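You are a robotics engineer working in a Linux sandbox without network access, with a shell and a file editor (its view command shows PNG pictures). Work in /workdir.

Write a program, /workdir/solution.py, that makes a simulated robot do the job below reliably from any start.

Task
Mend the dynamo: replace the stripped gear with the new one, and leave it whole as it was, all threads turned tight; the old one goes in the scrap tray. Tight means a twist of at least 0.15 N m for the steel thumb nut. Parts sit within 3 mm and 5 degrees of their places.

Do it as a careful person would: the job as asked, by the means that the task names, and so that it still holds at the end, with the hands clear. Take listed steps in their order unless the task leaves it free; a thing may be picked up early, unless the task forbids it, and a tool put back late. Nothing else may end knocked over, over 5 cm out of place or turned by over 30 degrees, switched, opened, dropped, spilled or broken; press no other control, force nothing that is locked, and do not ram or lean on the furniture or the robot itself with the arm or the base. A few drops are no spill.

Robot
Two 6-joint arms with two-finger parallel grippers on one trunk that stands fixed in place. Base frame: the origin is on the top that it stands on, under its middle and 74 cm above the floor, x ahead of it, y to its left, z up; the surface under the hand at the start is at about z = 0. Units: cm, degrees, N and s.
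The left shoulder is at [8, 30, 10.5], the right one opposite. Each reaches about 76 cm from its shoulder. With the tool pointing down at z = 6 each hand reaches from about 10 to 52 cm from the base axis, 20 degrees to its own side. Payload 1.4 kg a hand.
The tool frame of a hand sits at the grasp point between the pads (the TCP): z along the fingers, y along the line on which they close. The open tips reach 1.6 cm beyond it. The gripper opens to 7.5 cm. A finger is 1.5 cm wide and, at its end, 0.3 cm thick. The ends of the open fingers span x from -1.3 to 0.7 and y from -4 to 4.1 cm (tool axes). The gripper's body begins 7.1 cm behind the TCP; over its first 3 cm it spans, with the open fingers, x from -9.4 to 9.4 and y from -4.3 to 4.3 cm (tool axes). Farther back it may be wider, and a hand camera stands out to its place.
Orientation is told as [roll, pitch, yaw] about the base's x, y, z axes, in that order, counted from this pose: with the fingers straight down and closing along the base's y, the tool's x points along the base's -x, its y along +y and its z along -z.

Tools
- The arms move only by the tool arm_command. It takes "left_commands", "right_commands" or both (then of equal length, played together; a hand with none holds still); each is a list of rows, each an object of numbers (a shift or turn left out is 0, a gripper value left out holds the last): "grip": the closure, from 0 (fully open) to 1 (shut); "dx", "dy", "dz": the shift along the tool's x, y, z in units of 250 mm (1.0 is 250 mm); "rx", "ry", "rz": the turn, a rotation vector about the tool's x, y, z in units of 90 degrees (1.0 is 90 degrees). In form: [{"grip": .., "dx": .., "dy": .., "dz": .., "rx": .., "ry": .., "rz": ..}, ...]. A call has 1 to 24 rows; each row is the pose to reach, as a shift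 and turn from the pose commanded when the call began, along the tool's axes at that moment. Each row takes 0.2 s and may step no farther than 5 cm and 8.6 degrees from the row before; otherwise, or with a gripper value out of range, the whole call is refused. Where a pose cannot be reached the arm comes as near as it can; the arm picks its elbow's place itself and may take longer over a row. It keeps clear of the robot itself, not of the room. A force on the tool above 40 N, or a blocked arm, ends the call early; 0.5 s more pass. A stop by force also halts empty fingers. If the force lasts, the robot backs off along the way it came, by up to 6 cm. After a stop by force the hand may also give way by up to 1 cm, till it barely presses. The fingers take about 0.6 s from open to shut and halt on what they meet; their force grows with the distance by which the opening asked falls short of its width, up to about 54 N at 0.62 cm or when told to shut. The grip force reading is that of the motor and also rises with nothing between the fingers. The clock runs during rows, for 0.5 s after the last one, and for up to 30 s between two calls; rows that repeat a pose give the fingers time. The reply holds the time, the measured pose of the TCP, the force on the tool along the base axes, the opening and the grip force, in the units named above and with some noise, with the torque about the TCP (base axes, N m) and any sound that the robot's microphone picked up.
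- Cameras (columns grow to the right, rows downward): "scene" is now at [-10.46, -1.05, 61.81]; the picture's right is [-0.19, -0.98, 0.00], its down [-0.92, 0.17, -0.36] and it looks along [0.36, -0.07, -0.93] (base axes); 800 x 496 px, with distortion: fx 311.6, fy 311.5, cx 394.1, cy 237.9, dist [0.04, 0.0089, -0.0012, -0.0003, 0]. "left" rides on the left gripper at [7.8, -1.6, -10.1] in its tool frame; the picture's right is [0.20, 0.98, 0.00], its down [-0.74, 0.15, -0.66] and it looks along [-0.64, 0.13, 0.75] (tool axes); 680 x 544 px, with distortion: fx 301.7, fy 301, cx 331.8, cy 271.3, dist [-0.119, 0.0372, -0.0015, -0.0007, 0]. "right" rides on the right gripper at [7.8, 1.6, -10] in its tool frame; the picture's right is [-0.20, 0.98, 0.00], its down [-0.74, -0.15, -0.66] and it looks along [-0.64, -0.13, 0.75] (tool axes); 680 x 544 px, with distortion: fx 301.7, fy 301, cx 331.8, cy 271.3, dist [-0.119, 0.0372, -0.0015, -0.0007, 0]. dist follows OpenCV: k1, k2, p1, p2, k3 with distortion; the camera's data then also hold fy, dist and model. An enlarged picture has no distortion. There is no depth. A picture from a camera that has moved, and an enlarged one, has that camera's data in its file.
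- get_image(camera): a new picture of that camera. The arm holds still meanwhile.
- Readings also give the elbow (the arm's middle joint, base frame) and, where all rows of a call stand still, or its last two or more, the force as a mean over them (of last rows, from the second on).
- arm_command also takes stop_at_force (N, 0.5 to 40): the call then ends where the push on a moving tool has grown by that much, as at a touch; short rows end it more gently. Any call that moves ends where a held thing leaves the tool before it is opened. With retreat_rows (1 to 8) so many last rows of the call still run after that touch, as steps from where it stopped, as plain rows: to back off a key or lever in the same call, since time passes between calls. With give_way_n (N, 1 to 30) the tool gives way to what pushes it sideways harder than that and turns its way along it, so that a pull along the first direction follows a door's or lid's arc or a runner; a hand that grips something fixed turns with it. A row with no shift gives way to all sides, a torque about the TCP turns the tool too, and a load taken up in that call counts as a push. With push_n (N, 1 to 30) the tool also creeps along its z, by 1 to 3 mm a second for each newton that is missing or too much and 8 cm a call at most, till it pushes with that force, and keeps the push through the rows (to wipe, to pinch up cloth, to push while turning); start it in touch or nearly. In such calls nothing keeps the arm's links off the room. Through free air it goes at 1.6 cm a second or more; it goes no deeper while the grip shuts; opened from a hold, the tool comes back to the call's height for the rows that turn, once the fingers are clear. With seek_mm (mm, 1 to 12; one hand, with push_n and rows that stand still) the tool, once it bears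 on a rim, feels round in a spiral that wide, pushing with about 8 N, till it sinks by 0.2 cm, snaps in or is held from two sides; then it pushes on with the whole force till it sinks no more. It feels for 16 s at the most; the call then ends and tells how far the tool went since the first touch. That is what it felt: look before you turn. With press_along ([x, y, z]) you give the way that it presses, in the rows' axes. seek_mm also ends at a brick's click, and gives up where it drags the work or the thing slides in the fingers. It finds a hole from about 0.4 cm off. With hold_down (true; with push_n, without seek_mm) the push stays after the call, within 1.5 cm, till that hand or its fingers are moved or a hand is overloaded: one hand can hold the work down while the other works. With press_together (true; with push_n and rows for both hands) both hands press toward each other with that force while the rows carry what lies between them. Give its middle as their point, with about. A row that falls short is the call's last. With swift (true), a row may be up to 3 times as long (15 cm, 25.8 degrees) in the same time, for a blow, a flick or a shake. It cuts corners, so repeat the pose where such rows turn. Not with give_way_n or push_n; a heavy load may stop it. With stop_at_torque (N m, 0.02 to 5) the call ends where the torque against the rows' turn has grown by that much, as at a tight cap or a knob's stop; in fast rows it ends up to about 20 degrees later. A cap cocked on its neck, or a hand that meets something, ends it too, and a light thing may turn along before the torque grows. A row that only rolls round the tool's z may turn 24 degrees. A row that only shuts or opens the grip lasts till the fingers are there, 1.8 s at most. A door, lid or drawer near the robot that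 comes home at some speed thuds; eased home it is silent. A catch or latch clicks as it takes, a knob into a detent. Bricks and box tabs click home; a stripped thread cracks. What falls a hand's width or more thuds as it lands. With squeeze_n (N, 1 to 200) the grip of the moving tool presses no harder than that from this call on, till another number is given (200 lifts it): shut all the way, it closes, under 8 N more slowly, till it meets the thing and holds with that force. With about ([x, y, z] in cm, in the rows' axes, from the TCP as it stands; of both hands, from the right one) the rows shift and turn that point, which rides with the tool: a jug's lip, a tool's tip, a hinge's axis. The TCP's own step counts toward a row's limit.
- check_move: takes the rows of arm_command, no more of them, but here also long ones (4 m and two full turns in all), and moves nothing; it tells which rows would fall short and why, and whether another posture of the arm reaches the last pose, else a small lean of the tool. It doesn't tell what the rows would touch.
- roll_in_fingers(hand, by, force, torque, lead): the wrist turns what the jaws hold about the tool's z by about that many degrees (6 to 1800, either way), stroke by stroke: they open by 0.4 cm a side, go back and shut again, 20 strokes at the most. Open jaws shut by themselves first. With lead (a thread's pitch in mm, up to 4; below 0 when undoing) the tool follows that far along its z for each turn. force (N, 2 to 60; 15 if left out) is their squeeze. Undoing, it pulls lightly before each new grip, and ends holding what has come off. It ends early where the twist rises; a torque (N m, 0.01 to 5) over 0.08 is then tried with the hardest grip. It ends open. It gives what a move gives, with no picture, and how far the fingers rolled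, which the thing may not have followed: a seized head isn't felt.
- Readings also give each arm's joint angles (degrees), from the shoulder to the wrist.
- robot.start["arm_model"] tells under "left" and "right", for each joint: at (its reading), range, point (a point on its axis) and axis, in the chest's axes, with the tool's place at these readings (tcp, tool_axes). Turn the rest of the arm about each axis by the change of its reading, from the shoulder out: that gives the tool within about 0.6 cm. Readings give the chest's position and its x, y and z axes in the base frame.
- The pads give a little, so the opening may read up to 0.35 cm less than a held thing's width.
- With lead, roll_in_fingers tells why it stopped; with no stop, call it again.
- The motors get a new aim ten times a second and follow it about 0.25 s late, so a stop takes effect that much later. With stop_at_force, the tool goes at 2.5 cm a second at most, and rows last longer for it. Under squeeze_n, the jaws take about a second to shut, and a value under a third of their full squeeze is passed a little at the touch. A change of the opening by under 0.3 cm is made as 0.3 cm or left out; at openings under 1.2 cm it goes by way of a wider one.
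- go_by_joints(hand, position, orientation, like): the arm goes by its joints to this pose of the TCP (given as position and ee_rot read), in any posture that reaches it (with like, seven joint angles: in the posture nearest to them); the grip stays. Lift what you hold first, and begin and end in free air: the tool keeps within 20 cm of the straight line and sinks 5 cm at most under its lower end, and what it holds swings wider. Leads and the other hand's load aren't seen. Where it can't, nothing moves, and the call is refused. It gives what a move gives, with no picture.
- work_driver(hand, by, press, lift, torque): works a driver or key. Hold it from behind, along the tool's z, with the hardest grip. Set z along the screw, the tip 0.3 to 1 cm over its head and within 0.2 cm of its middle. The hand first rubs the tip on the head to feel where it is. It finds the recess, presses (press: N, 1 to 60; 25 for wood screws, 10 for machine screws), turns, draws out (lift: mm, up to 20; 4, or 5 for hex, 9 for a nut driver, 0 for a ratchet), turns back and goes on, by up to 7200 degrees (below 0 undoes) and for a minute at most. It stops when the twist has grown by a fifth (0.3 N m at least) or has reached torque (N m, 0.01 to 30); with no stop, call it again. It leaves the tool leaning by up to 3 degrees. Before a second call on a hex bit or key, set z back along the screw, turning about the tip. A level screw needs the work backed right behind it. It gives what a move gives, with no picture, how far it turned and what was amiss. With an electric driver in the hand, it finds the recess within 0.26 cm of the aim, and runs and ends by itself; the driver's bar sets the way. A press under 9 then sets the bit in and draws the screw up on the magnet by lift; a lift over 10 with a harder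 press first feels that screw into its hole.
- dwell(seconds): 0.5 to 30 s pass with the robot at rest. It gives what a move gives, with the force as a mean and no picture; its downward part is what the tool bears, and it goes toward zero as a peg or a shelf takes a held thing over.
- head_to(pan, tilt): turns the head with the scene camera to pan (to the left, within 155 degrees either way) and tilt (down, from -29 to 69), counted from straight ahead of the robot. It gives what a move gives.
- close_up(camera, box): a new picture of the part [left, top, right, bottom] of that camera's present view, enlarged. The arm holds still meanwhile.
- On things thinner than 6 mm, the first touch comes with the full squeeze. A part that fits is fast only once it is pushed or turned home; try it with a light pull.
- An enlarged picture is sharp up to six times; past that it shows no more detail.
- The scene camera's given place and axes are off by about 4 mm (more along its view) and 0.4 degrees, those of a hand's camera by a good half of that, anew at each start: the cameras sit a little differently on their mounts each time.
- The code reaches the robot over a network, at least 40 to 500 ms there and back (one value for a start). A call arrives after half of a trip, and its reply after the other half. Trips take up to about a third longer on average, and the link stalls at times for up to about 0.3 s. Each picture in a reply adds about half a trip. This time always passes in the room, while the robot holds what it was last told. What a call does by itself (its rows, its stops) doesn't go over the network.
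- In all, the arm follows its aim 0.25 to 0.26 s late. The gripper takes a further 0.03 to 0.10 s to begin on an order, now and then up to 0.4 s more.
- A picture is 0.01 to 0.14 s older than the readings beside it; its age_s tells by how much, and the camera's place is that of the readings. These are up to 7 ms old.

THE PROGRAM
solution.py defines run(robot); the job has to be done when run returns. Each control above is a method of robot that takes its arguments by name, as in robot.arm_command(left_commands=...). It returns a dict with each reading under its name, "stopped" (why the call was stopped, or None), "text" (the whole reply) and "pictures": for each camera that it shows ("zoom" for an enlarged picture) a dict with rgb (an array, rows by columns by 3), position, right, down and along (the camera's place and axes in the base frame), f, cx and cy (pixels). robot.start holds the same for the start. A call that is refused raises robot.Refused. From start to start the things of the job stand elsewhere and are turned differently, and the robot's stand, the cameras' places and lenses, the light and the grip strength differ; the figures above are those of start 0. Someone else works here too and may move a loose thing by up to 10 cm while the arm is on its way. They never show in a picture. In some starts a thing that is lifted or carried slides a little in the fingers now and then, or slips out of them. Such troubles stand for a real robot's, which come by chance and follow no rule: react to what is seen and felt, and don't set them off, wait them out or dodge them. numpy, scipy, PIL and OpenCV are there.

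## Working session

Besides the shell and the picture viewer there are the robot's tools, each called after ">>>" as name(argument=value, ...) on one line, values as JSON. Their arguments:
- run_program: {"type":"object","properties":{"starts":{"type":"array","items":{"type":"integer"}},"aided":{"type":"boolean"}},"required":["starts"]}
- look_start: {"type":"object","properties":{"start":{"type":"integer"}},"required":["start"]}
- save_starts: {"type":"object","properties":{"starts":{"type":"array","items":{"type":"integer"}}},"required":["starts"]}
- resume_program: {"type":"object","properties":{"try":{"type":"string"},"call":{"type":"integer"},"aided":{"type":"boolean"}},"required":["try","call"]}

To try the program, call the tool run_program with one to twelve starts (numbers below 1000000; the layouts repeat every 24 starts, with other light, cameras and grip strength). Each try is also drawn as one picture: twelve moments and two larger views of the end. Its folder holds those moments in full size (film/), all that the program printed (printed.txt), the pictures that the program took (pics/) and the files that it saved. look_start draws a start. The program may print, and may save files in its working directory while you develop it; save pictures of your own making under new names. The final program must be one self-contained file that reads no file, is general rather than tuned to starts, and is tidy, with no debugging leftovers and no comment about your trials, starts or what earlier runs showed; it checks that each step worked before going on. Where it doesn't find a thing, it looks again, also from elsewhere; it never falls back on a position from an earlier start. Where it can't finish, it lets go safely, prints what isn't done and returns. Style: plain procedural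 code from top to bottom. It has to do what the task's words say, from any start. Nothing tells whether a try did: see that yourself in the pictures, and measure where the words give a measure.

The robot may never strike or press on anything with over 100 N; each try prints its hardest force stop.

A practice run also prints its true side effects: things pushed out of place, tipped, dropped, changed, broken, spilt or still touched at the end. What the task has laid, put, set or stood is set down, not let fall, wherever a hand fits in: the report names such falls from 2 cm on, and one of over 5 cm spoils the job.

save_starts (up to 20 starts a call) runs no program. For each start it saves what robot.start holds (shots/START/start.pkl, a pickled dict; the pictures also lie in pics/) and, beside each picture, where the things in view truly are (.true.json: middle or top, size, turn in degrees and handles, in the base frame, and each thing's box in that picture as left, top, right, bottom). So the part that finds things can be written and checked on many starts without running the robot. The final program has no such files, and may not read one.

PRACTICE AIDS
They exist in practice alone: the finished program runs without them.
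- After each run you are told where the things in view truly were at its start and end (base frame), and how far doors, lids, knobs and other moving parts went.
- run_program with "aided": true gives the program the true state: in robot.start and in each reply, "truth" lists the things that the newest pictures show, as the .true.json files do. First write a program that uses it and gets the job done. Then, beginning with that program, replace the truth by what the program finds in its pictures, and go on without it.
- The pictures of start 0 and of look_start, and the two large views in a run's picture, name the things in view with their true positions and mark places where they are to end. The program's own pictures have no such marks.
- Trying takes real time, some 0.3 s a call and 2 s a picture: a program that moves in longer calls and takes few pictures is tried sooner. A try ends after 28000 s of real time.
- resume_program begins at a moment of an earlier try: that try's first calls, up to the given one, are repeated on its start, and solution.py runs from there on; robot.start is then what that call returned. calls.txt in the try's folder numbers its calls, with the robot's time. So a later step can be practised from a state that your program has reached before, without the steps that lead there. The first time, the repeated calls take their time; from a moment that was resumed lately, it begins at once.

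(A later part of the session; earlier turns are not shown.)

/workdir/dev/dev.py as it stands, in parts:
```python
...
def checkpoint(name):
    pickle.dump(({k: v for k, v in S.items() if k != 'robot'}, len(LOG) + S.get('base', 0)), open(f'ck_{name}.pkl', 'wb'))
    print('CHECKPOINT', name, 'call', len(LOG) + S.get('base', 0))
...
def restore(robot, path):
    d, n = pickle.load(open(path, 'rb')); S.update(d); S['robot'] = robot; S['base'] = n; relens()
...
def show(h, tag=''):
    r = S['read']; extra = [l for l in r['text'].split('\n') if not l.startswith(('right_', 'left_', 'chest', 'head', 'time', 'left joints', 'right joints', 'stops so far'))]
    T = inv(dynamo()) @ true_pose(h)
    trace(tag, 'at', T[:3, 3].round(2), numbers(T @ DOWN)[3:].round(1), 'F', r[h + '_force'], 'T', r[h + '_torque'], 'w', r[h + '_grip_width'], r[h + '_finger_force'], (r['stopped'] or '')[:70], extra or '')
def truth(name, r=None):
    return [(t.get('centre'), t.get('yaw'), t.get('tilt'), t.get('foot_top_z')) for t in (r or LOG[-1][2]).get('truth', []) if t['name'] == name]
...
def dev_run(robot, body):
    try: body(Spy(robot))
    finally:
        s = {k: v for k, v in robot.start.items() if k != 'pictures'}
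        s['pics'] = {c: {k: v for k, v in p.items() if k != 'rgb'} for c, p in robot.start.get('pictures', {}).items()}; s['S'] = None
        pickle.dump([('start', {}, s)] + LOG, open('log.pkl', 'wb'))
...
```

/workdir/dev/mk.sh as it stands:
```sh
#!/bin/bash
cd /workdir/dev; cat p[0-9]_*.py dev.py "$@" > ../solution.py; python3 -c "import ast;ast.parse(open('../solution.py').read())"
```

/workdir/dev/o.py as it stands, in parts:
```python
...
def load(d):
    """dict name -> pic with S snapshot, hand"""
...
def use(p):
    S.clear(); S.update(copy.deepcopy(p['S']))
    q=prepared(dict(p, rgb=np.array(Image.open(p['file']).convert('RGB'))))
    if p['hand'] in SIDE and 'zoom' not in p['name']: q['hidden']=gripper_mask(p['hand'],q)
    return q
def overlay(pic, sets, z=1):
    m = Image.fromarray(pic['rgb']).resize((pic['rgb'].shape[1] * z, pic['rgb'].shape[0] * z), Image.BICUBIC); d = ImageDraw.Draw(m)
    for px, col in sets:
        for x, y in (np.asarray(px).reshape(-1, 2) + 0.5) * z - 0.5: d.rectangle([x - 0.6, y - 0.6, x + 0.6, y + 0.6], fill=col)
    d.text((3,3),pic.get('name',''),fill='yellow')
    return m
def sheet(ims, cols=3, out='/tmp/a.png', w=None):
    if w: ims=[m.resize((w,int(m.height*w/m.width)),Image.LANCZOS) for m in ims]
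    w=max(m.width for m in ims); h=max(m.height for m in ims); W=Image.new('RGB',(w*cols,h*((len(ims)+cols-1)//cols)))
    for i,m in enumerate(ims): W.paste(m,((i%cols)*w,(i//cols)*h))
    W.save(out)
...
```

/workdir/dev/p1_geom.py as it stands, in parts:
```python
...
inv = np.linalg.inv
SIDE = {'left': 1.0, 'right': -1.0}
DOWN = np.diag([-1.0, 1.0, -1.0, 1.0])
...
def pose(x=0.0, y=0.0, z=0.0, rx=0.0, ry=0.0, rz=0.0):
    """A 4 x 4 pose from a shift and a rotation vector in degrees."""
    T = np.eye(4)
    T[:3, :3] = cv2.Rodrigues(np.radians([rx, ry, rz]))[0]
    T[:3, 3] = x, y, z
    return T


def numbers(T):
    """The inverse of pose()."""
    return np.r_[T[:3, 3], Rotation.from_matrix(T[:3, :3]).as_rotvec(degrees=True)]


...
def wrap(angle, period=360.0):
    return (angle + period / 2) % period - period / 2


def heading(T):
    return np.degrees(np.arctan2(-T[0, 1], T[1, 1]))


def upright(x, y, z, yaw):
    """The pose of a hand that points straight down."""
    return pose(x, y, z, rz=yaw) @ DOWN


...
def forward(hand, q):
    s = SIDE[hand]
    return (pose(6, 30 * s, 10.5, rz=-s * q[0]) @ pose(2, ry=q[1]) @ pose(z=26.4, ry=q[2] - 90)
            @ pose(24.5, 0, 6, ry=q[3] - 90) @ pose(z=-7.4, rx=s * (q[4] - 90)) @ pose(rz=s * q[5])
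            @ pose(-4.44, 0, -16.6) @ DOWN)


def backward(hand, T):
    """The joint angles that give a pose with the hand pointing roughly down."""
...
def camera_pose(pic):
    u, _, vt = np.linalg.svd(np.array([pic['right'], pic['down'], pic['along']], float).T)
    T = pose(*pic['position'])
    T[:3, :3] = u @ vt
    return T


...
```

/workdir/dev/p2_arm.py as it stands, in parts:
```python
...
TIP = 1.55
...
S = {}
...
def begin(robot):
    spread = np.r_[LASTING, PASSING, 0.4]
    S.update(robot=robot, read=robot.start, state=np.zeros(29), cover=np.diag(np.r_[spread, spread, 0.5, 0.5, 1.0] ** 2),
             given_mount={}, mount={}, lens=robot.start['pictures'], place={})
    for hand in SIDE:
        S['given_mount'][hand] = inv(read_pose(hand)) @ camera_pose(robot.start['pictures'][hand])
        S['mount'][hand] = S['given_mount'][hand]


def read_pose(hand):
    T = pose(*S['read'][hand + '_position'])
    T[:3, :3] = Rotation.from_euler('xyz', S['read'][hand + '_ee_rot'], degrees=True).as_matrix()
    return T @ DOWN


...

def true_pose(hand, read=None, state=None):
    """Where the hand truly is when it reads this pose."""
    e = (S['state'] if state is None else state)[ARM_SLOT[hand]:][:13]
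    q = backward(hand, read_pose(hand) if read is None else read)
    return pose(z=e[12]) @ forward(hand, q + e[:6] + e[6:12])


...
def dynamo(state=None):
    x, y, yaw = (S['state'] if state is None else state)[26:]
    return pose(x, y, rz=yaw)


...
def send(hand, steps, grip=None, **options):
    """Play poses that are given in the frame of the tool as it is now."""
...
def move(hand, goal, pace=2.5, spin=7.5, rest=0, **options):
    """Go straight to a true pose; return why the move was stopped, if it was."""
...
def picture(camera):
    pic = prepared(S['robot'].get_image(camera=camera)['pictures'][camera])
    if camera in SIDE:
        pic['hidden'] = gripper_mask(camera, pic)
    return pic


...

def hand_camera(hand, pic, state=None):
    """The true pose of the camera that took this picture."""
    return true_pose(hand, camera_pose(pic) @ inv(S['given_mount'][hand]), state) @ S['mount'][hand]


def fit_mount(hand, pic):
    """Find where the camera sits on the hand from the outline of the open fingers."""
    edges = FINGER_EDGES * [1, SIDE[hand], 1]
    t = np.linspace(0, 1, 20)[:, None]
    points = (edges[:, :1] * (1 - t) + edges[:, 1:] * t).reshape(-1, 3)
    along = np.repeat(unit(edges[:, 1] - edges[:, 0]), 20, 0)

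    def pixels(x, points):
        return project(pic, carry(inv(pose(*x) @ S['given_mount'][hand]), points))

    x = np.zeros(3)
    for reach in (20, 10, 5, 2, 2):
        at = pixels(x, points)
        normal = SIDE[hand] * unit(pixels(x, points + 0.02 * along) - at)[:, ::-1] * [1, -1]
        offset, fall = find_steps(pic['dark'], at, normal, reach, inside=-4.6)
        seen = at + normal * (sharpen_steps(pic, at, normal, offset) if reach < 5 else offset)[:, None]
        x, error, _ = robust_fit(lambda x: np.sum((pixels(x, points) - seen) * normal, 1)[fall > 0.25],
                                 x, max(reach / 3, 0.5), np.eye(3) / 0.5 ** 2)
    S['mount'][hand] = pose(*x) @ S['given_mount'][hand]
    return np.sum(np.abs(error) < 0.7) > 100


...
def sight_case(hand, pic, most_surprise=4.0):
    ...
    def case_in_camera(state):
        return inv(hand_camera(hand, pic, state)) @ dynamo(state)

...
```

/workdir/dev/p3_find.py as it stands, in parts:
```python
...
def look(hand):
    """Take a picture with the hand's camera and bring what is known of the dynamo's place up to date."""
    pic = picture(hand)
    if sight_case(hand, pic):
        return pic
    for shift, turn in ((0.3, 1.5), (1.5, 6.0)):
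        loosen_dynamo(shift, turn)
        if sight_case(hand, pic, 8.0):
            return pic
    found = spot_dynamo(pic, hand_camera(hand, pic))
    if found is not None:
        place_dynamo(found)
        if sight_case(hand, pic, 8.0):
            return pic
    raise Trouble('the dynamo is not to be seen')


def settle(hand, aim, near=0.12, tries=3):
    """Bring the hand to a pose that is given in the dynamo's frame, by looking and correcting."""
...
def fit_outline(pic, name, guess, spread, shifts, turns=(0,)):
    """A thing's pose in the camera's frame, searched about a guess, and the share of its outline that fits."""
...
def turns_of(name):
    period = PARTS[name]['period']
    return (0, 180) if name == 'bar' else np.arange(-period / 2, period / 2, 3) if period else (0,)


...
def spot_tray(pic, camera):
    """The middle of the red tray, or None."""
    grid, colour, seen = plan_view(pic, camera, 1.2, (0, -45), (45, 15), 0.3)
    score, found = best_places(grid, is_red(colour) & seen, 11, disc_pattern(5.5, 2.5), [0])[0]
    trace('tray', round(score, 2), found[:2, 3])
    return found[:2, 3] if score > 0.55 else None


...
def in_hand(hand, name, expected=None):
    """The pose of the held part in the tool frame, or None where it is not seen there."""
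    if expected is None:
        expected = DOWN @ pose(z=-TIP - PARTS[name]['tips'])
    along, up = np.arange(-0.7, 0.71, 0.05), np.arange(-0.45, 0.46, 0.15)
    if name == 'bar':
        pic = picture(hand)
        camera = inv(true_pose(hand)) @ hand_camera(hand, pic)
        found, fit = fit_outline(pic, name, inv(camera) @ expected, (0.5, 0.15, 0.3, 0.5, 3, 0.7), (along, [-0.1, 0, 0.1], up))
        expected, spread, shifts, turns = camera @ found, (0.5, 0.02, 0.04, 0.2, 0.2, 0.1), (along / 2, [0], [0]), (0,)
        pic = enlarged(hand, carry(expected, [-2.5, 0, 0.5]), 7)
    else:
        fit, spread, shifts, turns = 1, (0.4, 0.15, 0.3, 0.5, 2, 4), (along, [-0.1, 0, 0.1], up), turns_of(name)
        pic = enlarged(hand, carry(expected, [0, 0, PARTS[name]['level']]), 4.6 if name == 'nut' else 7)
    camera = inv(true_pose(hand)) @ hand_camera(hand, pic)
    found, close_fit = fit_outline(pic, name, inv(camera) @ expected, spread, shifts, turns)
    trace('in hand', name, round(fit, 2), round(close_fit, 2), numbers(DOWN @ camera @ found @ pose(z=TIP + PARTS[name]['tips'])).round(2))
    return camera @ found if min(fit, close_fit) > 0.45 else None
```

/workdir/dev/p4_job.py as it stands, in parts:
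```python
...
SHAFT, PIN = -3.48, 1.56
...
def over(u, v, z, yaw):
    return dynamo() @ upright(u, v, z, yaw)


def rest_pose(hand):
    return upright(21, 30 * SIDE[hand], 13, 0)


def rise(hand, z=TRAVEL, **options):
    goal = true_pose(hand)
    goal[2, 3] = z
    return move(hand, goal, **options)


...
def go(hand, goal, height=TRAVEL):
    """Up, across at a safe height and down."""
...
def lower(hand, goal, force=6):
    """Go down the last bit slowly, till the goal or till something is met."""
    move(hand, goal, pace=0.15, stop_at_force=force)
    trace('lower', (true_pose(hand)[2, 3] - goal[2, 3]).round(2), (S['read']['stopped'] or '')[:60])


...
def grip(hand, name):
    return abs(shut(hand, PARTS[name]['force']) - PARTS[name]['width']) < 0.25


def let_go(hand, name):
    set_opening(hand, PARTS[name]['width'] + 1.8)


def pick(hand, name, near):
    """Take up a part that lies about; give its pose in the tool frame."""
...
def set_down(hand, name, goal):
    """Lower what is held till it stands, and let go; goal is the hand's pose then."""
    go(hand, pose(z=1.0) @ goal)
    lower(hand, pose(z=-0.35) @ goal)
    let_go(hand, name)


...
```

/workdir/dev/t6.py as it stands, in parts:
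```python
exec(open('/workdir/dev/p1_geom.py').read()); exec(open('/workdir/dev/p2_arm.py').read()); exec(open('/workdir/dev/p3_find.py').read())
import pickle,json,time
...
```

```bash
cd /workdir/dev; cat t9.py; cat > t10.py <<'E'
exec(open('/workdir/dev/o.py').read())
P=load('018_start0'); DBG={}
ims=[]
for n,p in P.items():
    if 'zoom' in n and p['call'] in (333,339,348,401):
        pic=use(p); h='left'
        camera = inv(true_pose(h)) @ hand_camera(h, pic)
        along, up = np.arange(-0.7, 0.71, 0.05), np.arange(-0.45, 0.46, 0.15)
        f,fit=fit_outline(pic,'new gear',inv(camera)@DOWN@pose(z=-TIP-0.85,rz=-49),(0.4, 0.15, 0.3, 0.5, 2, 4), (along, [-0.1, 0, 0.1], up),turns_of('new gear'))
        print(n,p['call'],fit,numbers(DOWN@camera@f@pose(z=TIP+0.85)),numbers(camera), p['age_s'] if 'age_s' in p else None)
        ims.append(overlay(pic,[(DBG['at'],'cyan'),(DBG['bad'],'red')]))
sheet(ims,2)
E
rm -f /tmp/a.png; python3 t10.py
```

```text
exec(open('/workdir/dev/o.py').read()); DBG={}
import time
for run,n,name,near in (('015_start0','333_left','bar',(26,42)),('015_start0','331_left','bar',(26,42)),('015_start0','336_left','bar',(26,42)),('015_start0','336_left','new gear',(21,31)),('015_start0','338_left','new gear',(21,31)),('015_start0','336_left','knob',(15,47)),
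    ('013_start0','050_left','knob',(15,47)),('013_start0','052_left','knob',(15,47)),('014_start0','143_left','nut',(21,15)),('014_start0','146_left','nut',(21,15)),('014_start0','293_right','nut',(25,-4)),('014_start0','296_right','nut',(25,-4)),('015_start0','346_left','old gear',(20,3)),('015_start0','342_left','nut',(25,-4))):
    R=load(run)
    if n not in R: print(n,'missing',[k for k in R if abs(int(k[:3])-int(n[:3]))<4]); continue
    p=use(R[n]); t0=time.time(); print('--',n,name); spot(p['hand'],p,name,np.array(near,float),14); print('   ',round(time.time()-t0,2))
387_zoom 333 0.625 [ -0.023  -0.021   0.099   0.795  -1.209 -48.837] [  7.819  -1.41   -9.987 -34.383 -28.119  74.779] 0.052
393_zoom 339 0.6214285714285714 [ -0.207   0.11    0.121   0.732  -1.056 -48.806] [  7.967  -1.319 -10.023 -34.397 -27.865  74.761] 0.05
403_zoom 348 0.6178571428571429 [ -0.192   0.127   0.092   0.699  -1.209 -48.867] [  7.971  -1.293  -9.978 -34.44  -27.995  74.782] 0.04
458_zoom 401 0.625 [ -0.171   0.084   0.072   0.635  -1.144 -49.002] [  7.932  -1.343  -9.973 -34.389 -27.901  74.783] 0.031
```

View /tmp/a.png

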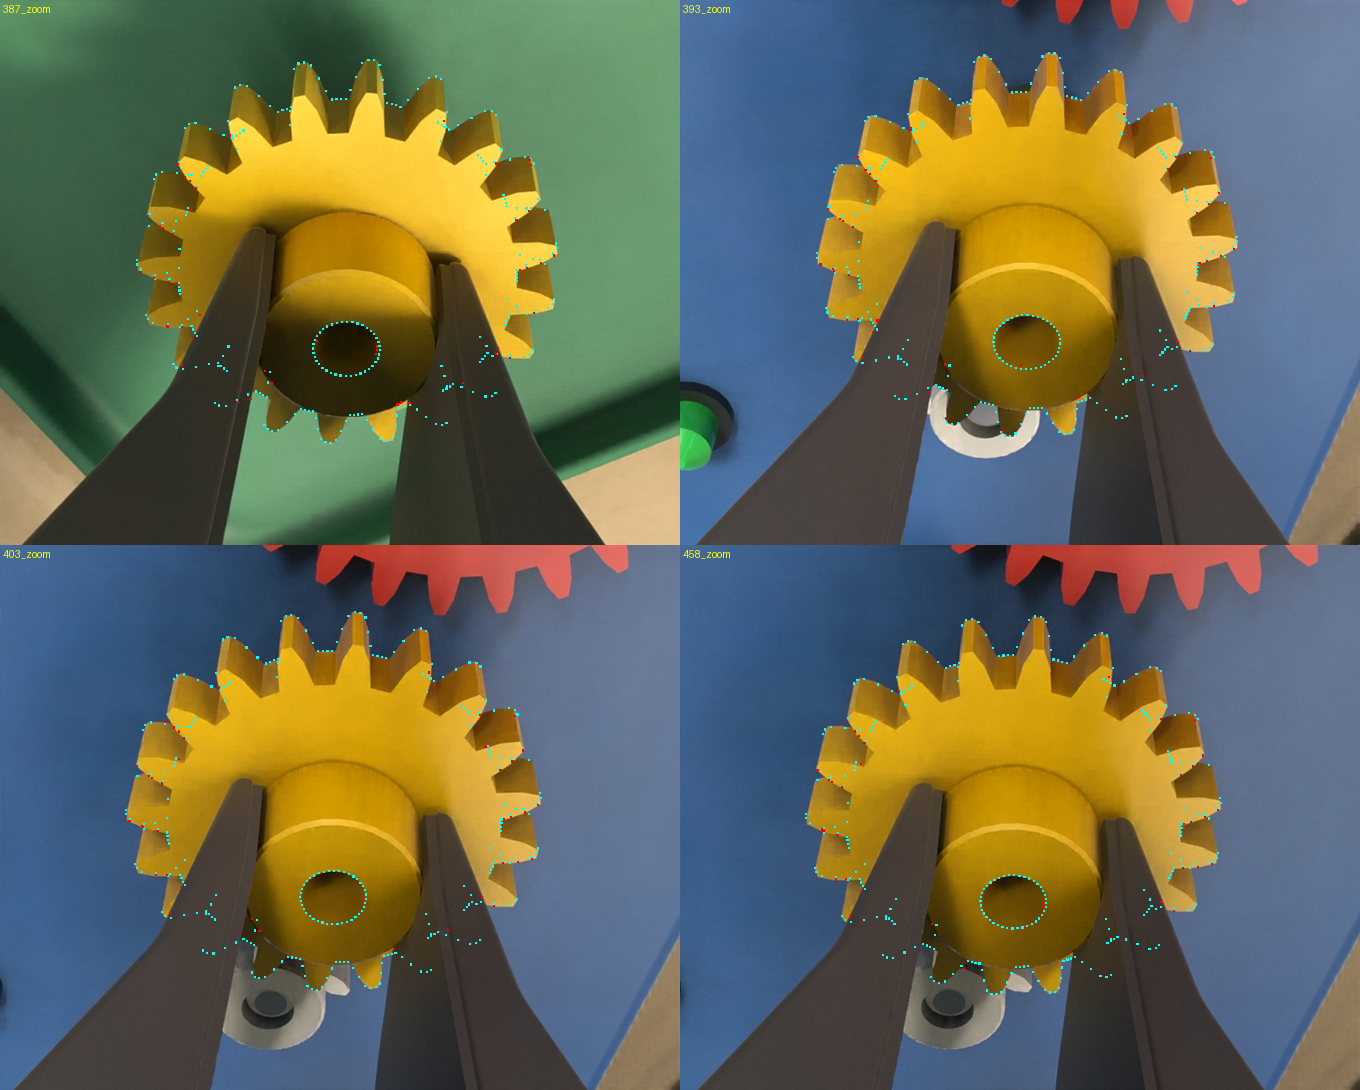

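```bash
cd /workdir/dev; cat > t11.py <<'E'
exec(open('/workdir/dev/o.py').read())
L=pickle.load(open('/workdir/runs/018_start0/log.pkl','rb'))
S.update(next(e['S'] for _,_,e in L if e.get('S')))
for i,(k,a,e) in enumerate(L):
    if i<27 or i>56: continue
    s=f"{i+303} {k} t={e.get('time')} "
    if 'left_position' in e: s+=f"{e['left_position']} {e['left_ee_rot']} rows={len(a.get('left_commands',[]))}"
    for c,p in e['pics'].items():
        T=camera_pose(p)@inv(S['given_mount']['left'])
        s+=f" {c}: {T[:3,3].round(2)} {Rotation.from_matrix((T@DOWN)[:3,:3]).as_euler('xyz',degrees=True).round(2)} keys {list(e.keys())[:6]}"
    print(s)
E
python3 t11.py
```

```text
330 arm_command t=629.1 [20.88, 30.94, 2.76] [-1.8, -0.5, 44.9] rows=6
331 arm_command t=631.6 [20.88, 30.96, 2.77] [-1.6, -0.4, 45.0] rows=3
332 arm_command t=633.1 [20.94, 31.01, 4.75] [-1.7, -0.4, 45.0] rows=3
333 close_up t=None  zoom: [21.02 30.97  4.73] [-1.75 -0.39 44.99] keys ['stopped', 'text', '4.45 times; it has an f, cx and cy of its own', 'truth', 'pics', 'S']
334 arm_command t=635.5 [20.97, 30.98, 10.4] [-1.6, -0.4, 45.0] rows=3
335 arm_command t=639.8 [20.21, -0.59, 10.37] [-0.9, -1.4, -80.9] rows=17
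336 get_image t=None  left: [20.17 -0.52 10.36] [ -0.84  -1.44 -80.92] keys ['stopped', 'text', 'taken', 'truth', 'pics', 'S']
337 close_up t=None  zoom: [20.17 -0.52 10.36] [ -0.84  -1.44 -80.92] keys ['stopped', 'text', '2.66 times; it has an f, cx and cy of its own', 'truth', 'pics', 'S']
338 arm_command t=642.4 [19.43, 2.29, 8.78] [-1.0, -1.2, -80.9] rows=2
339 close_up t=None  zoom: [19.44  2.45  8.78] [ -0.93  -1.02 -80.8 ] keys ['stopped', 'text', '4.45 times; it has an f, cx and cy of its own', 'truth', 'pics', 'S']
340 arm_command t=644.8 [19.36, 2.16, 8.11] [-1.5, -0.4, -77.6] rows=2
341 get_image t=None  left: [19.4   2.27  8.09] [ -1.47  -0.29 -77.53] keys ['stopped', 'text', 'taken', 'truth', 'pics', 'S']
342 arm_command t=646.8 [19.58, 2.1, 8.04] [-1.7, 0.2, -77.1] rows=2
343 get_image t=None  left: [19.59  2.22  8.02] [ -1.65   0.3  -77.09] keys ['stopped', 'text', 'taken', 'truth', 'pics', 'S']
344 arm_command t=648.7 [19.58, 2.2, 7.99] [-1.7, 0.3, -76.8] rows=2
345 arm_command t=652.5 [19.48, 2.18, 6.16] [-1.6, 0.0, -77.0] rows=14
346 get_image t=None  left: [19.5   2.3   6.14] [ -1.5    0.06 -76.99] keys ['stopped', 'text', 'taken', 'truth', 'pics', 'S']
347 arm_command t=654.8 [19.47, 2.12, 7.85] [-1.6, 0.1, -77.1] rows=4
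348 close_up t=None  zoom: [19.48  2.27  7.82] [ -1.55   0.16 -77.07] keys ['stopped', 'text', '4.39 times; it has an f, cx and cy of its own', 'truth', 'pics', 'S']
349 arm_command t=657.1 [19.5, 1.95, 8.06] [-1.3, -0.3, -77.1] rows=2
350 get_image t=None  left: [19.5   2.09  8.04] [ -1.2   -0.17 -77.11] keys ['stopped', 'text', 'taken', 'truth', 'pics', 'S']
351 arm_command t=659.0 [19.34, 2.03, 8.13] [-1.3, 0.1, -77.5] rows=2
352 get_image t=None  left: [19.35  2.17  8.14] [ -1.18   0.19 -77.46] keys ['stopped', 'text', 'taken', 'truth', 'pics', 'S']
353 arm_command t=661.0 [19.42, 2.04, 8.12] [-1.5, 0.2, -77.3] rows=2
354 arm_command t=663.0 [19.38, 2.09, 7.89] [-1.5, 0.1, -77.3] rows=15
355 get_image t=None  left: [19.4   2.22  7.87] [ -1.44   0.22 -77.24] keys ['stopped', 'text', 'taken', 'truth', 'pics', 'S']
356 arm_command t=664.8 [19.51, 1.95, 7.97] [-1.5, 0.1, -77.2] rows=1
357 close_up t=None  zoom: [19.52  2.04  7.96] [ -1.42   0.15 -77.16] keys ['stopped', 'text', '4.42 times; it has an f, cx and cy of its own', 'truth', 'pics', 'S']
358 arm_command t=667.3 [19.6, 2.29, 8.03] [-1.5, 0.2, -76.7] rows=2
359 get_image t=None  left: [19.66  2.4   8.03] [ -1.46   0.27 -76.67] keys ['stopped', 'text', 'taken', 'truth', 'pics', 'S']
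```

```bash
cd /workdir/dev; cat > t12.py <<'E'
exec(open('/workdir/dev/o.py').read())
for h in SIDE:
    M=[];R=[]
    for s in range(20):
        st=pickle.load(open(f'/workdir/shots/{s}/start.pkl','rb')); S['read']=st
        g=inv(read_pose(h))@camera_pose(st['pictures'][h]); M.append(numbers(g))
        q=np.array(st[h+'_joint angles'])
        q6=q[[0,1,3,4,5,6]]
        d=numbers(inv(forward(h,q6))@read_pose(h)); d2=numbers(inv(forward(h,q6))@camera_pose(st['pictures'][h]))
        print(h,s,numbers(g).round(2),'| read-fk',d.round(2),'| cam in fk',d2.round(2))
    print(np.mean(M,0),np.std(M,0))
print(st['text'][-2500:] if 'text' in st else st.keys())
print(st['arm_model'])
E
python3 t12.py
```

```text
left 0 [  7.75  -1.56 -10.1  -34.43 -28.09  74.78] | read-fk [-0.02  0.02  0.06 -0.    0.1  -0.1 ] | cam in fk [  7.7   -1.56 -10.05 -34.38 -27.97  74.71]
left 1 [  7.83  -1.5  -10.11 -34.4  -28.01  74.78] | read-fk [-0.04  0.   -0.   -0.04 -0.01 -0.  ] | cam in fk [  7.79  -1.5  -10.11 -34.44 -27.99  74.79]
left 2 [  7.86  -1.56 -10.12 -34.35 -27.87  74.7 ] | read-fk [-0.02  0.04  0.02 -0.   -0.    0.  ] | cam in fk [  7.84  -1.53 -10.1  -34.35 -27.87  74.7 ]
left 3 [  7.76  -1.67 -10.07 -34.43 -28.    74.61] | read-fk [-0.07  0.01 -0.   -0.   -0.1  -0.  ] | cam in fk [  7.71  -1.66 -10.05 -34.5  -28.08  74.58]
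left 4 [  7.8   -1.77 -10.08 -34.42 -27.85  74.57] | read-fk [-0.04  0.02  0.02 -0.   -0.    0.  ] | cam in fk [  7.76  -1.74 -10.06 -34.42 -27.85  74.57]
left 5 [  7.76  -1.51 -10.09 -34.29 -27.96  74.76] | read-fk [-0.03  0.03  0.04  0.   -0.   -0.1 ] | cam in fk [  7.73  -1.5  -10.05 -34.31 -27.92  74.67]
left 6 [  7.73  -1.68 -10.12 -34.33 -27.89  74.68] | read-fk [-0.04 -0.05  0.06 -0.   -0.    0.  ] | cam in fk [  7.69  -1.73 -10.06 -34.33 -27.89  74.68]
left 7 [  7.76  -1.71 -10.11 -34.31 -27.93  74.85] | read-fk [-0.02 -0.02  0.01  0.03  0.02 -0.  ] | cam in fk [  7.74  -1.72 -10.1  -34.27 -27.93  74.84]
left 8 [  7.89  -1.58 -10.1  -34.47 -27.89  74.6 ] | read-fk [ 0.   -0.02  0.    0.04  0.05 -0.  ] | cam in fk [  7.88  -1.59 -10.11 -34.4  -27.87  74.6 ]
left 9 [  7.7   -1.62 -10.12 -34.34 -27.93  74.63] | read-fk [-0.02 -0.01  0.04 -0.   -0.    0.1 ] | cam in fk [  7.68  -1.61 -10.08 -34.33 -27.96  74.72]
left 10 [  7.73  -1.54 -10.14 -34.28 -27.95  74.77] | read-fk [-0.07 -0.01  0.09 -0.   -0.    0.  ] | cam in fk [  7.66  -1.55 -10.06 -34.28 -27.95  74.77]
left 11 [  7.76  -1.53 -10.1  -34.33 -27.96  74.77] | read-fk [-0.08  0.03  0.01 -0.04 -0.15  0.  ] | cam in fk [  7.71  -1.51 -10.07 -34.46 -28.06  74.74]
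left 12 [  7.72  -1.65 -10.12 -34.29 -27.9   74.69] | read-fk [-0.04  0.02  0.01  0.   -0.1   0.  ] | cam in fk [  7.7   -1.63 -10.1  -34.36 -27.98  74.66]
left 13 [  7.75  -1.59 -10.09 -34.32 -28.03  74.61] | read-fk [-0.04 -0.01  0.03  0.   -0.    0.  ] | cam in fk [  7.71  -1.6  -10.05 -34.32 -28.03  74.61]
left 14 [  7.7   -1.69 -10.11 -34.42 -27.93  74.69] | read-fk [-0.02  0.03  0.05 -0.   -0.    0.  ] | cam in fk [  7.68  -1.66 -10.07 -34.42 -27.93  74.69]
left 15 [  7.9   -1.69 -10.1  -34.49 -28.    74.78] | read-fk [-0.09  0.03  0.04  0.   -0.   -0.1 ] | cam in fk [  7.81  -1.67 -10.06 -34.51 -27.96  74.68]
left 16 [  7.95  -1.68 -10.11 -34.33 -27.92  74.75] | read-fk [-0.08  0.02  0.02  0.   -0.1   0.  ] | cam in fk [  7.88  -1.66 -10.07 -34.4  -28.    74.72]
left 17 [  7.9   -1.58 -10.08 -34.28 -27.92  74.69] | read-fk [-0.01 -0.01  0.03  0.   -0.    0.  ] | cam in fk [  7.89  -1.59 -10.06 -34.28 -27.92  74.69]
left 18 [  7.89  -1.65 -10.11 -34.35 -27.87  74.75] | read-fk [-0.04  0.01  0.02  0.   -0.1  -0.1 ] | cam in fk [  7.87  -1.65 -10.08 -34.43 -27.92  74.63]
left 19 [  7.83  -1.69 -10.09 -34.34 -27.94  74.67] | read-fk [-0.05  0.02  0.04  0.   -0.    0.  ] | cam in fk [  7.78  -1.67 -10.05 -34.34 -27.94  74.67]
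[  7.798  -1.623 -10.103 -34.36  -27.942  74.706] [0.075 0.074 0.017 0.061 0.06  0.074]
right 0 [  7.72   1.55 -10.06 -29.56 -36.32  96.91] | read-fk [-0.05 -0.05  0.04  0.   -0.   -0.  ] | cam in fk [  7.67   1.51 -10.02 -29.56 -36.32  96.91]
right 1 [  7.66   1.69 -10.06 -29.53 -36.26  96.91] | read-fk [-0.02 -0.05  0.02  0.   -0.   -0.  ] | cam in fk [  7.63   1.65 -10.04 -29.53 -36.26  96.91]
right 2 [  7.74   1.74 -10.04 -29.46 -36.16  96.84] | read-fk [-0.06 -0.01 -0.01 -0.   -0.1  -0.1 ] | cam in fk [  7.7    1.72 -10.04 -29.57 -36.19  96.73]
right 3 [  7.88   1.49 -10.06 -29.58 -36.28  96.84] | read-fk [-0.07  0.05  0.04  0.   -0.   -0.1 ] | cam in fk [  7.82   1.52 -10.01 -29.6  -36.24  96.74]
right 4 [  7.99   1.55 -10.02 -29.6  -36.19  96.74] | read-fk [-0.04  0.02  0.04  0.    0.1   0.  ] | cam in fk [  7.93   1.57 -10.   -29.51 -36.12  96.75]
right 5 [  7.66   1.65 -10.03 -29.47 -36.31  96.83] | read-fk [-0.04  0.01  0.04  0.    0.1   0.  ] | cam in fk [  7.59   1.66 -10.   -29.38 -36.24  96.84]
right 6 [  7.87   1.47 -10.04 -29.46 -36.17  96.75] | read-fk [-0.02  0.03  0.01 -0.   -0.   -0.  ] | cam in fk [  7.85   1.5  -10.03 -29.46 -36.17  96.75]
right 7 [  7.85   1.54 -10.04 -29.45 -36.25  96.95] | read-fk [-0.04 -0.01  0.02 -0.   -0.   -0.  ] | cam in fk [  7.81   1.53 -10.03 -29.45 -36.26  96.95]
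right 8 [  7.76   1.71 -10.06 -29.56 -36.12  96.75] | read-fk [-0.02 -0.01  0.02  0.   -0.    0.1 ] | cam in fk [  7.74   1.72 -10.04 -29.53 -36.16  96.84]
right 9 [  7.76   1.44 -10.04 -29.56 -36.17  96.79] | read-fk [-0.04  0.06  0.02  0.   -0.   -0.  ] | cam in fk [  7.72   1.5  -10.02 -29.56 -36.17  96.79]
right 10 [  7.67   1.51 -10.04 -29.44 -36.23  96.91] | read-fk [-0.01  0.    0.02  0.   -0.   -0.  ] | cam in fk [  7.66   1.51 -10.02 -29.44 -36.23  96.9 ]
right 11 [  7.71   1.58 -10.01 -29.57 -36.3   96.9 ] | read-fk [-0.04 -0.03  0.03 -0.    0.1   0.  ] | cam in fk [  7.65   1.55  -9.99 -29.49 -36.23  96.92]
right 12 [  7.78   1.48 -10.08 -29.45 -36.23  96.77] | read-fk [-0.02  0.01  0.07  0.    0.1   0.  ] | cam in fk [  7.74   1.49 -10.02 -29.36 -36.16  96.79]
right 13 [  7.74   1.57 -10.04 -29.48 -36.32  96.76] | read-fk [-0.07  0.    0.04 -0.1  -0.    0.1 ] | cam in fk [  7.67   1.57 -10.   -29.53 -36.27  96.89]
right 14 [  7.85   1.49 -10.07 -29.56 -36.32  96.82] | read-fk [-0.01  0.01  0.03  0.    0.1   0.  ] | cam in fk [  7.83   1.5  -10.06 -29.47 -36.25  96.84]
right 15 [  7.92   1.69 -10.06 -29.51 -36.29  96.88] | read-fk [-0.03  0.02  0.01  0.   -0.   -0.1 ] | cam in fk [  7.89   1.7  -10.05 -29.54 -36.26  96.78]
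right 16 [  7.9    1.73 -10.01 -29.51 -36.24  96.8 ] | read-fk [-0.03 -0.01  0.02 -0.    0.1   0.1 ] | cam in fk [  7.85   1.74 -10.   -29.4  -36.21  96.91]
right 17 [  7.78   1.77 -10.04 -29.47 -36.27  96.81] | read-fk [-0.04  0.01  0.04  0.    0.1   0.  ] | cam in fk [  7.72   1.78 -10.01 -29.38 -36.2   96.83]
right 18 [  7.87   1.73 -10.04 -29.49 -36.23  96.78] | read-fk [-0.01  0.01  0.01  0.   -0.   -0.  ] | cam in fk [  7.86   1.74 -10.03 -29.49 -36.23  96.78]
right 19 [  7.95   1.62 -10.05 -29.41 -36.27  96.77] | read-fk [-0.04  0.01  0.02 -0.   -0.   -0.  ] | cam in fk [  7.9    1.63 -10.04 -29.41 -36.27  96.77]
[  7.802   1.601 -10.045 -29.505 -36.247  96.825] [0.097 0.104 0.018 0.054 0.058 0.063]
time: 0.0
left_position: [30.68, 29.8, 13.22]
left_ee_rot: [-0.2, 0.1, 0.1]
left_force: [0.6, 0.7, -0.2]
left_torque: [0.05, 0.01, 0.0]
left_grip_width: 7.51
left_finger_force: 0.0
left_joint angles: [0.3, 4.1, 0.0, 98.7, 77.3, 89.8, 0.4]
left_elbow: [9.9, 30.01, 36.79]
right_position: [39.71, -29.77, 13.15]
right_ee_rot: [0.3, 0.2, 0.0]
right_force: [-0.4, -0.1, 0.8]
right_torque: [0.02, -0.01, 0.03]
right_grip_width: 7.51
right_finger_force: 0.1
right_joint angles: [0.2, 24.9, 0.0, 72.7, 82.6, 89.7, 0.2]
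right_elbow: [19.11, -29.9, 34.49]
chest position: [-0.01, 0.01, 10.48]
chest axes: [[1.0, 0.0, 0.0], [0.0, 1.0, 0.0], [0.0, 0.0, 1.0]]
head pan, tilt: [-7.7, 66.5]
{'left': {'at': [0.27, 4.14, 0.0, 98.68, 77.27, 89.81, 0.38], 'range': [[-148.0, 173.0], [-88.0, 118.0], [0.0, 0.0], [2.0, 175.0], [-88.0, 88.0], [2.0, 178.0], [-118.0, 118.0]], 'point': [[6.0, 30.0, -4.09], [8.0, 29.99, 0.0], [8.0, 29.99, 0.0], [9.91, 29.98, 26.33], [35.13, 29.86, 26.75], [39.07, 29.84, 19.34], [35.11, 29.85, 15.82]], 'axis': [[0.0, 0.0, -1.0], [0.0048, 1.0, 0.0], [0.0, 0.0, 0.0], [0.0048, 1.0, 0.0], [0.0048, 1.0, 0.0], [1.0, -0.0048, -0.0015], [0.0015, 0.0033, 1.0]], 'slides': [False, False, False, False, False, False, False], 'tcp': [30.69, 29.8, 2.73], 'tool_axes': [[-1.0, -0.0018, 0.0015], [-0.0019, 1.0, -0.0033], [-0.0015, -0.0033, -1.0]]}, 'right': {'at': [0.24, 24.9, 0.0, 72.7, 82.62, 89.75, 0.24], 'range': [[-148.0, 173.0], [-88.0, 118.0], [0.0, 0.0], [2.0, 175.0], [-88.0, 88.0], [2.0, 178.0], [-118.0, 118.0]], 'point': [[6.0, -30.0, -4.09], [8.0, -29.99, 0.0], [8.0, -29.99, 0.0], [19.11, -29.94, 23.95], [44.19, -29.84, 26.66], [48.11, -29.82, 19.24], [44.15, -29.82, 15.73]], 'axis': [[0.0, 0.0, 1.0], [-0.0043, 1.0, 0.0], [0.0, 0.0, 0.0], [-0.0043, 1.0, 0.0], [-0.0043, 1.0, 0.0], [-1.0, -0.0043, 0.0038], [-0.0038, 0.0044, -1.0]], 'slides': [False, False, False, False, False, False, False], 'tcp': [39.7, -29.77, 2.65], 'tool_axes': [[-1.0, -0.0002, 0.0038], [-0.0001, 1.0, 0.0044], [-0.0038, 0.0044, -1.0]]}}
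```

```bash
cd /workdir/dev; cat > t13.py <<'E'
exec(open('/workdir/dev/o.py').read())
G={'left':pose(7.8,-1.62,-10.1,-34.36,-27.94,74.71),'right':pose(7.8,1.6,-10.045,-29.505,-36.25,96.825)}
for run in ('013_start0','014_start0','015_start0','018_start0'):
  L=pickle.load(open(f'/workdir/runs/{run}/log.pkl','rb'))
  D={'left':[],'right':[]}
  for i,(k,a,e) in enumerate(L):
    if 'left_position' in e: S['read']=e
    for c,p in e['pics'].items():
        h=a.get('camera',c)
        if h not in SIDE: continue
        T=camera_pose(p)@inv(G[h]); R=read_pose(h)
        D[h].append(np.r_[S['read']['time'],heading(R),T[:3,3]-R[:3,3],Rotation.from_matrix(T[:3,:3]@R[:3,:3].T).as_rotvec(degrees=True)])
  for h in D:
    d=np.array(D[h])
    if len(d)>2: print(run,h,len(d),'median',np.median(d[:,2:],0).round(3),'std',d[:,2:].std(0).round(3),'max',np.abs(d[:,2:]-np.median(d[:,2:],0)).max(0).round(2))
    if run=='014_start0' and h=='left': print(d[::3].round(2))
E
python3 t13.py
```

```text
013_start0 left 33 median [ 0.081  0.04   0.    -0.004 -0.079 -0.108] std [0.021 0.02  0.022 0.049 0.048 0.044] max [0.05 0.04 0.06 0.16 0.1  0.12]
013_start0 right 27 median [ 0.108 -0.069  0.017  0.007 -0.089 -0.084] std [0.02  0.016 0.014 0.028 0.034 0.049] max [0.06 0.04 0.02 0.07 0.07 0.15]
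014_start0 left 9 median [ 0.093  0.027 -0.017 -0.042 -0.13  -0.06 ] std [0.019 0.025 0.017 0.051 0.049 0.018] max [0.03 0.05 0.04 0.08 0.09 0.02]
[[ 196.8  -179.68    0.07    0.08   -0.02    0.04   -0.04   -0.04]
 [ 210.1    66.8     0.08    0.      0.     -0.07   -0.13   -0.06]
 [ 223.4     8.51    0.07    0.05   -0.02   -0.1    -0.18   -0.07]]
014_start0 right 40 median [ 0.117 -0.073  0.005 -0.005 -0.075 -0.059] std [0.022 0.029 0.024 0.037 0.037 0.035] max [0.05 0.08 0.09 0.1  0.09 0.08]
015_start0 left 28 median [ 0.077  0.041  0.005 -0.033 -0.061 -0.053] std [0.019 0.025 0.032 0.05  0.044 0.037] max [0.05 0.05 0.09 0.13 0.1  0.07]
018_start0 left 34 median [ 0.07   0.052 -0.002 -0.038 -0.063 -0.081] std [0.025 0.022 0.018 0.05  0.057 0.039] max [0.06 0.06 0.05 0.13 0.28 0.13]
018_start0 right 7 median [ 0.109 -0.081  0.008 -0.037 -0.099 -0.098] std [0.016 0.031 0.022 0.066 0.021 0.028] max [0.04 0.06 0.06 0.12 0.04 0.07]
```

```bash
cd /workdir/dev; python3 - <<'E'
import re
for f in ('p2_arm.py','p3_find.py','p4_job.py'):
    s=open(f).read()
    s=s.replace('''def hand_camera(hand, pic, state=None):
    """The true pose of the camera that took this picture."""
    return true_pose(hand, camera_pose(pic) @ inv(S['given_mount'][hand]), state) @ S['mount'][hand]
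''','''def hand_camera(hand, state=None):
    return true_pose(hand, state) @ S['mount'][hand]
''')
    s=s.replace('''def true_pose(hand, read=None, state=None):
    """Where the hand truly is when it reads this pose."""''','''def true_pose(hand, state=None):
    """Where the hand truly is, given its readings and its joints' errors."""''')
    s=s.replace("q = backward(hand, read_pose(hand) if read is None else read)","q = backward(hand, read_pose(hand))")
    s=s.replace("inv(true_pose(hand)) @ hand_camera(hand, pic)","S['mount'][hand]")
    s=s.replace("hand_camera(hand, pic, state)","hand_camera(hand, state)").replace("hand_camera(hand, pic)","hand_camera(hand)")
    s=s.replace("""             given_mount={}, mount={}, lens""","""             mount={}, lens""")
    s=s.replace("""        S['given_mount'][hand] = inv(read_pose(hand)) @ camera_pose(robot.start['pictures'][hand])
        S['mount'][hand] = S['given_mount'][hand]
""","""        S['mount'][hand] = inv(read_pose(hand)) @ camera_pose(robot.start['pictures'][hand])
""")
    s=s.replace("inv(pose(*x) @ S['given_mount'][hand])","inv(pose(*x) @ S['mount'][hand])").replace("S['mount'][hand] = pose(*x) @ S['given_mount'][hand]","S['mount'][hand] = pose(*x) @ S['mount'][hand]")
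    open(f,'w').write(s)
E
grep -n "given_mount\|hand_camera" p*.py
cat > e15.py <<'E'
def tr(name): return truth(name)
def body(robot):
    restore(robot,'/workdir/runs/015_start0/ck_bar_off.pkl')
    h='right'
    let_go(h,'old gear'); pic=picture(h); tray=spot_tray(pic,hand_camera(h))
    go(h,over(PIN,0,10.5,200)); look(h)
    aim=upright(PIN,0,4.85+TIP,200); move(h,dynamo()@aim,pace=1.2); settle(h,aim); print(grip(h,'old gear')); show(h)
    rise(h,8.6,pace=0.3); show(h); rise(h,10.5)
    go(h,upright(*tray,10.5,20),10.5); pic=picture(h); tray=spot_tray(pic,hand_camera(h))
    set_down(h,'old gear',upright(*tray,0.4+0.85+TIP,20)); rise(h)
    go(h,rest_pose(h))
    h='left'
    held=pick(h,'new gear',pose(21,31,0.4))
    go(h,over(PIN+3,0,10.5,0),10.5); pic=look(h)
    go(h,over(PIN,0,9.0,0),9); held=in_hand(h,'new gear',held)
    checkpoint('gear_held')
    def report(tag):
        show(h,tag); look(h); T=inv(dynamo())@true_pose(h)@held
        print('   ',tag,numbers(T).round(2),tr('new gear'),[t[0][1] for t in (tr('small gear'),tr('large gear')) if t],tr('dynamo case')[0][:2]); return T
    def attempt(dx,dy,dphi):
        base=heading(DOWN@held)
        target=pose(PIN+dx,dy,4.0,rz=base+wrap(9+dphi-base,18)); aim=target@inv(held)
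        print('TRY',dx,dy,dphi)
        move(h,dynamo()@pose(z=2.0)@aim,rest=1); settle(h,pose(z=2.0)@aim,near=0.07)
        lower(h,dynamo()@pose(z=-0.1)@aim,8); T=report('lowered')
        if T[2,3]>5:
            send(h,[np.eye(4)]*2,push_n=8,seek_mm=4); T=report('sought')
        if T[2,3]>4.35:
            for a in (6,-12,18):
                send(h,[pose(rz=a*f) for f in (0.25,0.5,0.75,1)],push_n=4); T=report('turned')
                if T[2,3]<4.35: break
        move(h,dynamo()@pose(z=2.0)@aim,pace=0.5)
    for a in ((0,0,0),(0.15,0,0),(0,0.2,0),(-0.3,0,0),(0.15,-0.2,0),(0,0,9),(0,0,-7)):
        attempt(*a)
        held=in_hand(h,'new gear',held)
def run(robot): dev_run(robot,body)
E
./mk.sh e15.py
```

```text
p2_arm.py:159:def hand_camera(hand, state=None):
p2_arm.py:212:        return inv(hand_camera(hand, state)) @ dynamo(state)
p3_find.py:91:    found = spot_dynamo(pic, hand_camera(hand))
p3_find.py:116:    guess = inv(hand_camera(hand)) @ dynamo()
p3_find.py:196:    part, camera, rough = PARTS[name], hand_camera(hand), [(0.6, near)]
p3_find.py:220:    camera = hand_camera(hand)
```

>>> resume_program(try="runs/015_start0", call=303, aided=true)

```text
start 0: the program ran to its end; ended at 793 s after 117 calls; force stops 0; side effects: dynamo gear is still touched; picture: runs/019_start0/film.png
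truly, at the start (base frame, cm): dynamo case middle [19.1, 4.2, 3.6], turned -77.0 degrees; large gear middle [18.4, 7.7, 5.7], turned -77.0 degrees; new gear middle [21.0, 31.0, 1.3], turned 90.0 degrees; cover bar middle [19.1, 4.2, 6.2], turned -77.0 degrees; steel thumb nut middle [16.9, 14.0, 7.2], turned -77.0 degrees; steel thumb nut middle [21.3, -5.5, 7.2], turned -77.0 degrees; hand knob middle [18.4, 7.7, 7.8], turned -77.0 degrees; stripped gear middle [19.6, 2.8, 4.9], turned -68.0 degrees; scrap tray inside top [21.4, -21.1, 0.4], turned -90.0 degrees; spares tray middle [21.0, 31.0, 0.6], turned -90.0 degrees; scrap tray middle [21.4, -21.1, 1.2], turned -90.0 degrees; dynamo leaflet middle [39.5, 0.1, 13.3], turned -91.0 degrees; tape measure middle [65.0, -43.0, 3.3], turned -70.0 degrees; offcut bin middle [62.0, -58.0, 6.3], turned -90.0 degrees; orange t-shirt middle [28.9, 64.7, 3.1], its own corners (two of the hem, then the upper outer ends) [[32.1, 65.8, 0.9], [29.5, 66.5, 0.1], [23.1, 73.3, 0.1], [31.6, 54.7, 0.2]], the middle of its top edge [24.5, 63.0, 0.2], 21% lying open; magnifying glass middle [63.0, 66.0, 0.9], turned -65.0 degrees
truly, at the end (base frame, cm): dynamo case middle [19.3, 4.3, 3.6], turned -77.0 degrees; large gear middle [18.4, 7.7, 5.7], turned -84.0 degrees; small gear middle [20.3, -0.2, 4.9], turned -98.0 degrees; new gear middle [19.6, 2.8, 6.6], turned -39.0 degrees; cover bar middle [26.6, 42.3, 0.3], turned 0.0 degrees; steel thumb nut middle [20.8, 15.0, 4.5], turned -77.0 degrees; hand knob middle [15.3, 47.1, 1.1], turned 41.0 degrees; stripped gear middle [21.4, -21.5, 1.3], turned -171.0 degrees; scrap tray inside top [21.4, -21.1, 0.4], turned -90.0 degrees; scrap tray middle [21.4, -21.1, 1.2], turned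 -90.0 degrees; dynamo leaflet middle [39.5, 0.1, 13.3], turned -91.0 degrees; spares tray middle [21.0, 31.0, 0.6], turned -90.0 degrees
7] [([19.3, 2.6, 6.6], -38.0, 2, [5.6, 7.6])] [-73.0, -77.0] ([19.3, 4.3, 3.6], -77.0)
[393 758s w219] turned at [ 1.97 -0.31  8.23] [ 0.3  3.  13.9] F [-0.7, -1.2, 8.0] T [0.09, -0.01, -0.06] w 1.7 26.1  
    turned [  1.78  -0.34   5.78  -0.04   1.43 -39.82] [([19.3, 2.5, 6.6], -27.0, 2, [5.6, 7.6])] [-73.0, -77.0] ([19.3, 4.3, 3.6], -77.0)
[395 760s w223] turned at [ 1.91 -0.45  8.27] [-0.8  3.  -2.8] F [0.1, 2.5, 4.3] T [0.06, 0.0, 0.06] w 1.7 25.9  
    turned [  1.72  -0.31   5.78  -1.13   0.79 -56.3 ] [([19.3, 2.6, 6.6], -44.0, 2, [5.6, 7.6])] [-73.0, -77.0] ([19.3, 4.3, 3.6], -77.0)
[398 762s w228] in hand new gear 1 0.65 [ -0.1    0.07  -0.07   1.22  -1.57 -53.7 ]
TRY 0 0 9
[400 764s w232]   settle [ 0.25 -0.06 -0.17 -0.12  0.51  0.56]
[402 766s w235]   settle [ 0.23 -0.01 -0.03  0.11  0.61 -0.01]
[404 768s w237]   settle [ 0.09  0.   -0.02  0.1   0.22  0.  ]
[406 774s w242] lower 0.57 stopped in row 15 (left hand): the force on the tool changed
[406 774s w242] lowered at [ 1.68 -0.    6.94] [-0.3  1.6 -0.3] F [-0.9, 0.8, 1.0] T [0.01, 0.02, -0.05] w 1.7 25.8 stopped in row 15 (left hand): the force on the tool changed by as muc ["stopped in row 15 (left hand): the force on the tool changed by as much as was asked; the commanded pose now lies on the row's line, as far along as the tool got"]
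    lowered [  1.6    0.01   4.49   0.22  -0.27 -54.15] [([19.6, 2.8, 5.3], -41.0, 4, [4.2, 6.4])] [-92.0, -77.0] ([19.3, 4.3, 3.6], -77.0)
[408 776s w247] turned at [ 1.64 -0.11  6.84] [-0.6  1.7 -6. ] F [-1.9, 3.7, 1.4] T [-0.04, -0.04, 0.02] w 1.7 26.2  
    turned [  1.61   0.     4.39  -0.14  -0.46 -59.54] [([19.6, 2.8, 5.2], -47.0, 4, [4.1, 6.3])] [-91.0, -79.0] ([19.3, 4.3, 3.6], -77.0)
[410 779s w251] turned at [1.69 0.02 6.69] [-0.   1.8  5.3] F [-0.9, 1.1, 4.4] T [-0.05, -0.01, -0.01] w 1.7 26.0  
    turned [  1.58   0.03   4.22   0.44   0.18 -48.71] [([19.6, 2.8, 5.0], -36.0, 4, [3.9, 6.2])] [-98.0, -84.0] ([19.3, 4.3, 3.6], -77.0)
[413 781s w257] in hand new gear 1 0.6 [ -0.05   0.06  -0.07   0.34   0.75 -53.79]
TRY 0 0 -7
[415 784s w260]   settle [-0.08  0.04  0.09 -0.17 -0.5  -0.71]
[417 789s w264] lower 0.19 
[417 789s w264] lowered at [1.62 0.01 6.56] [-0.9 -0.6  2. ] F [-0.8, -1.2, 3.4] T [-0.03, -0.04, -0.01] w 1.7 26.0  
    lowered [  1.55   0.04   4.1   -0.23  -0.23 -51.79] [([19.6, 2.8, 4.9], -39.0, 2, [3.9, 5.9])] [-98.0, -84.0] ([19.3, 4.3, 3.6], -77.0)
[420 792s w269] in hand new gear 1 0.6 [ -0.05   0.07  -0.06  -0.22   0.99 -53.93]
```

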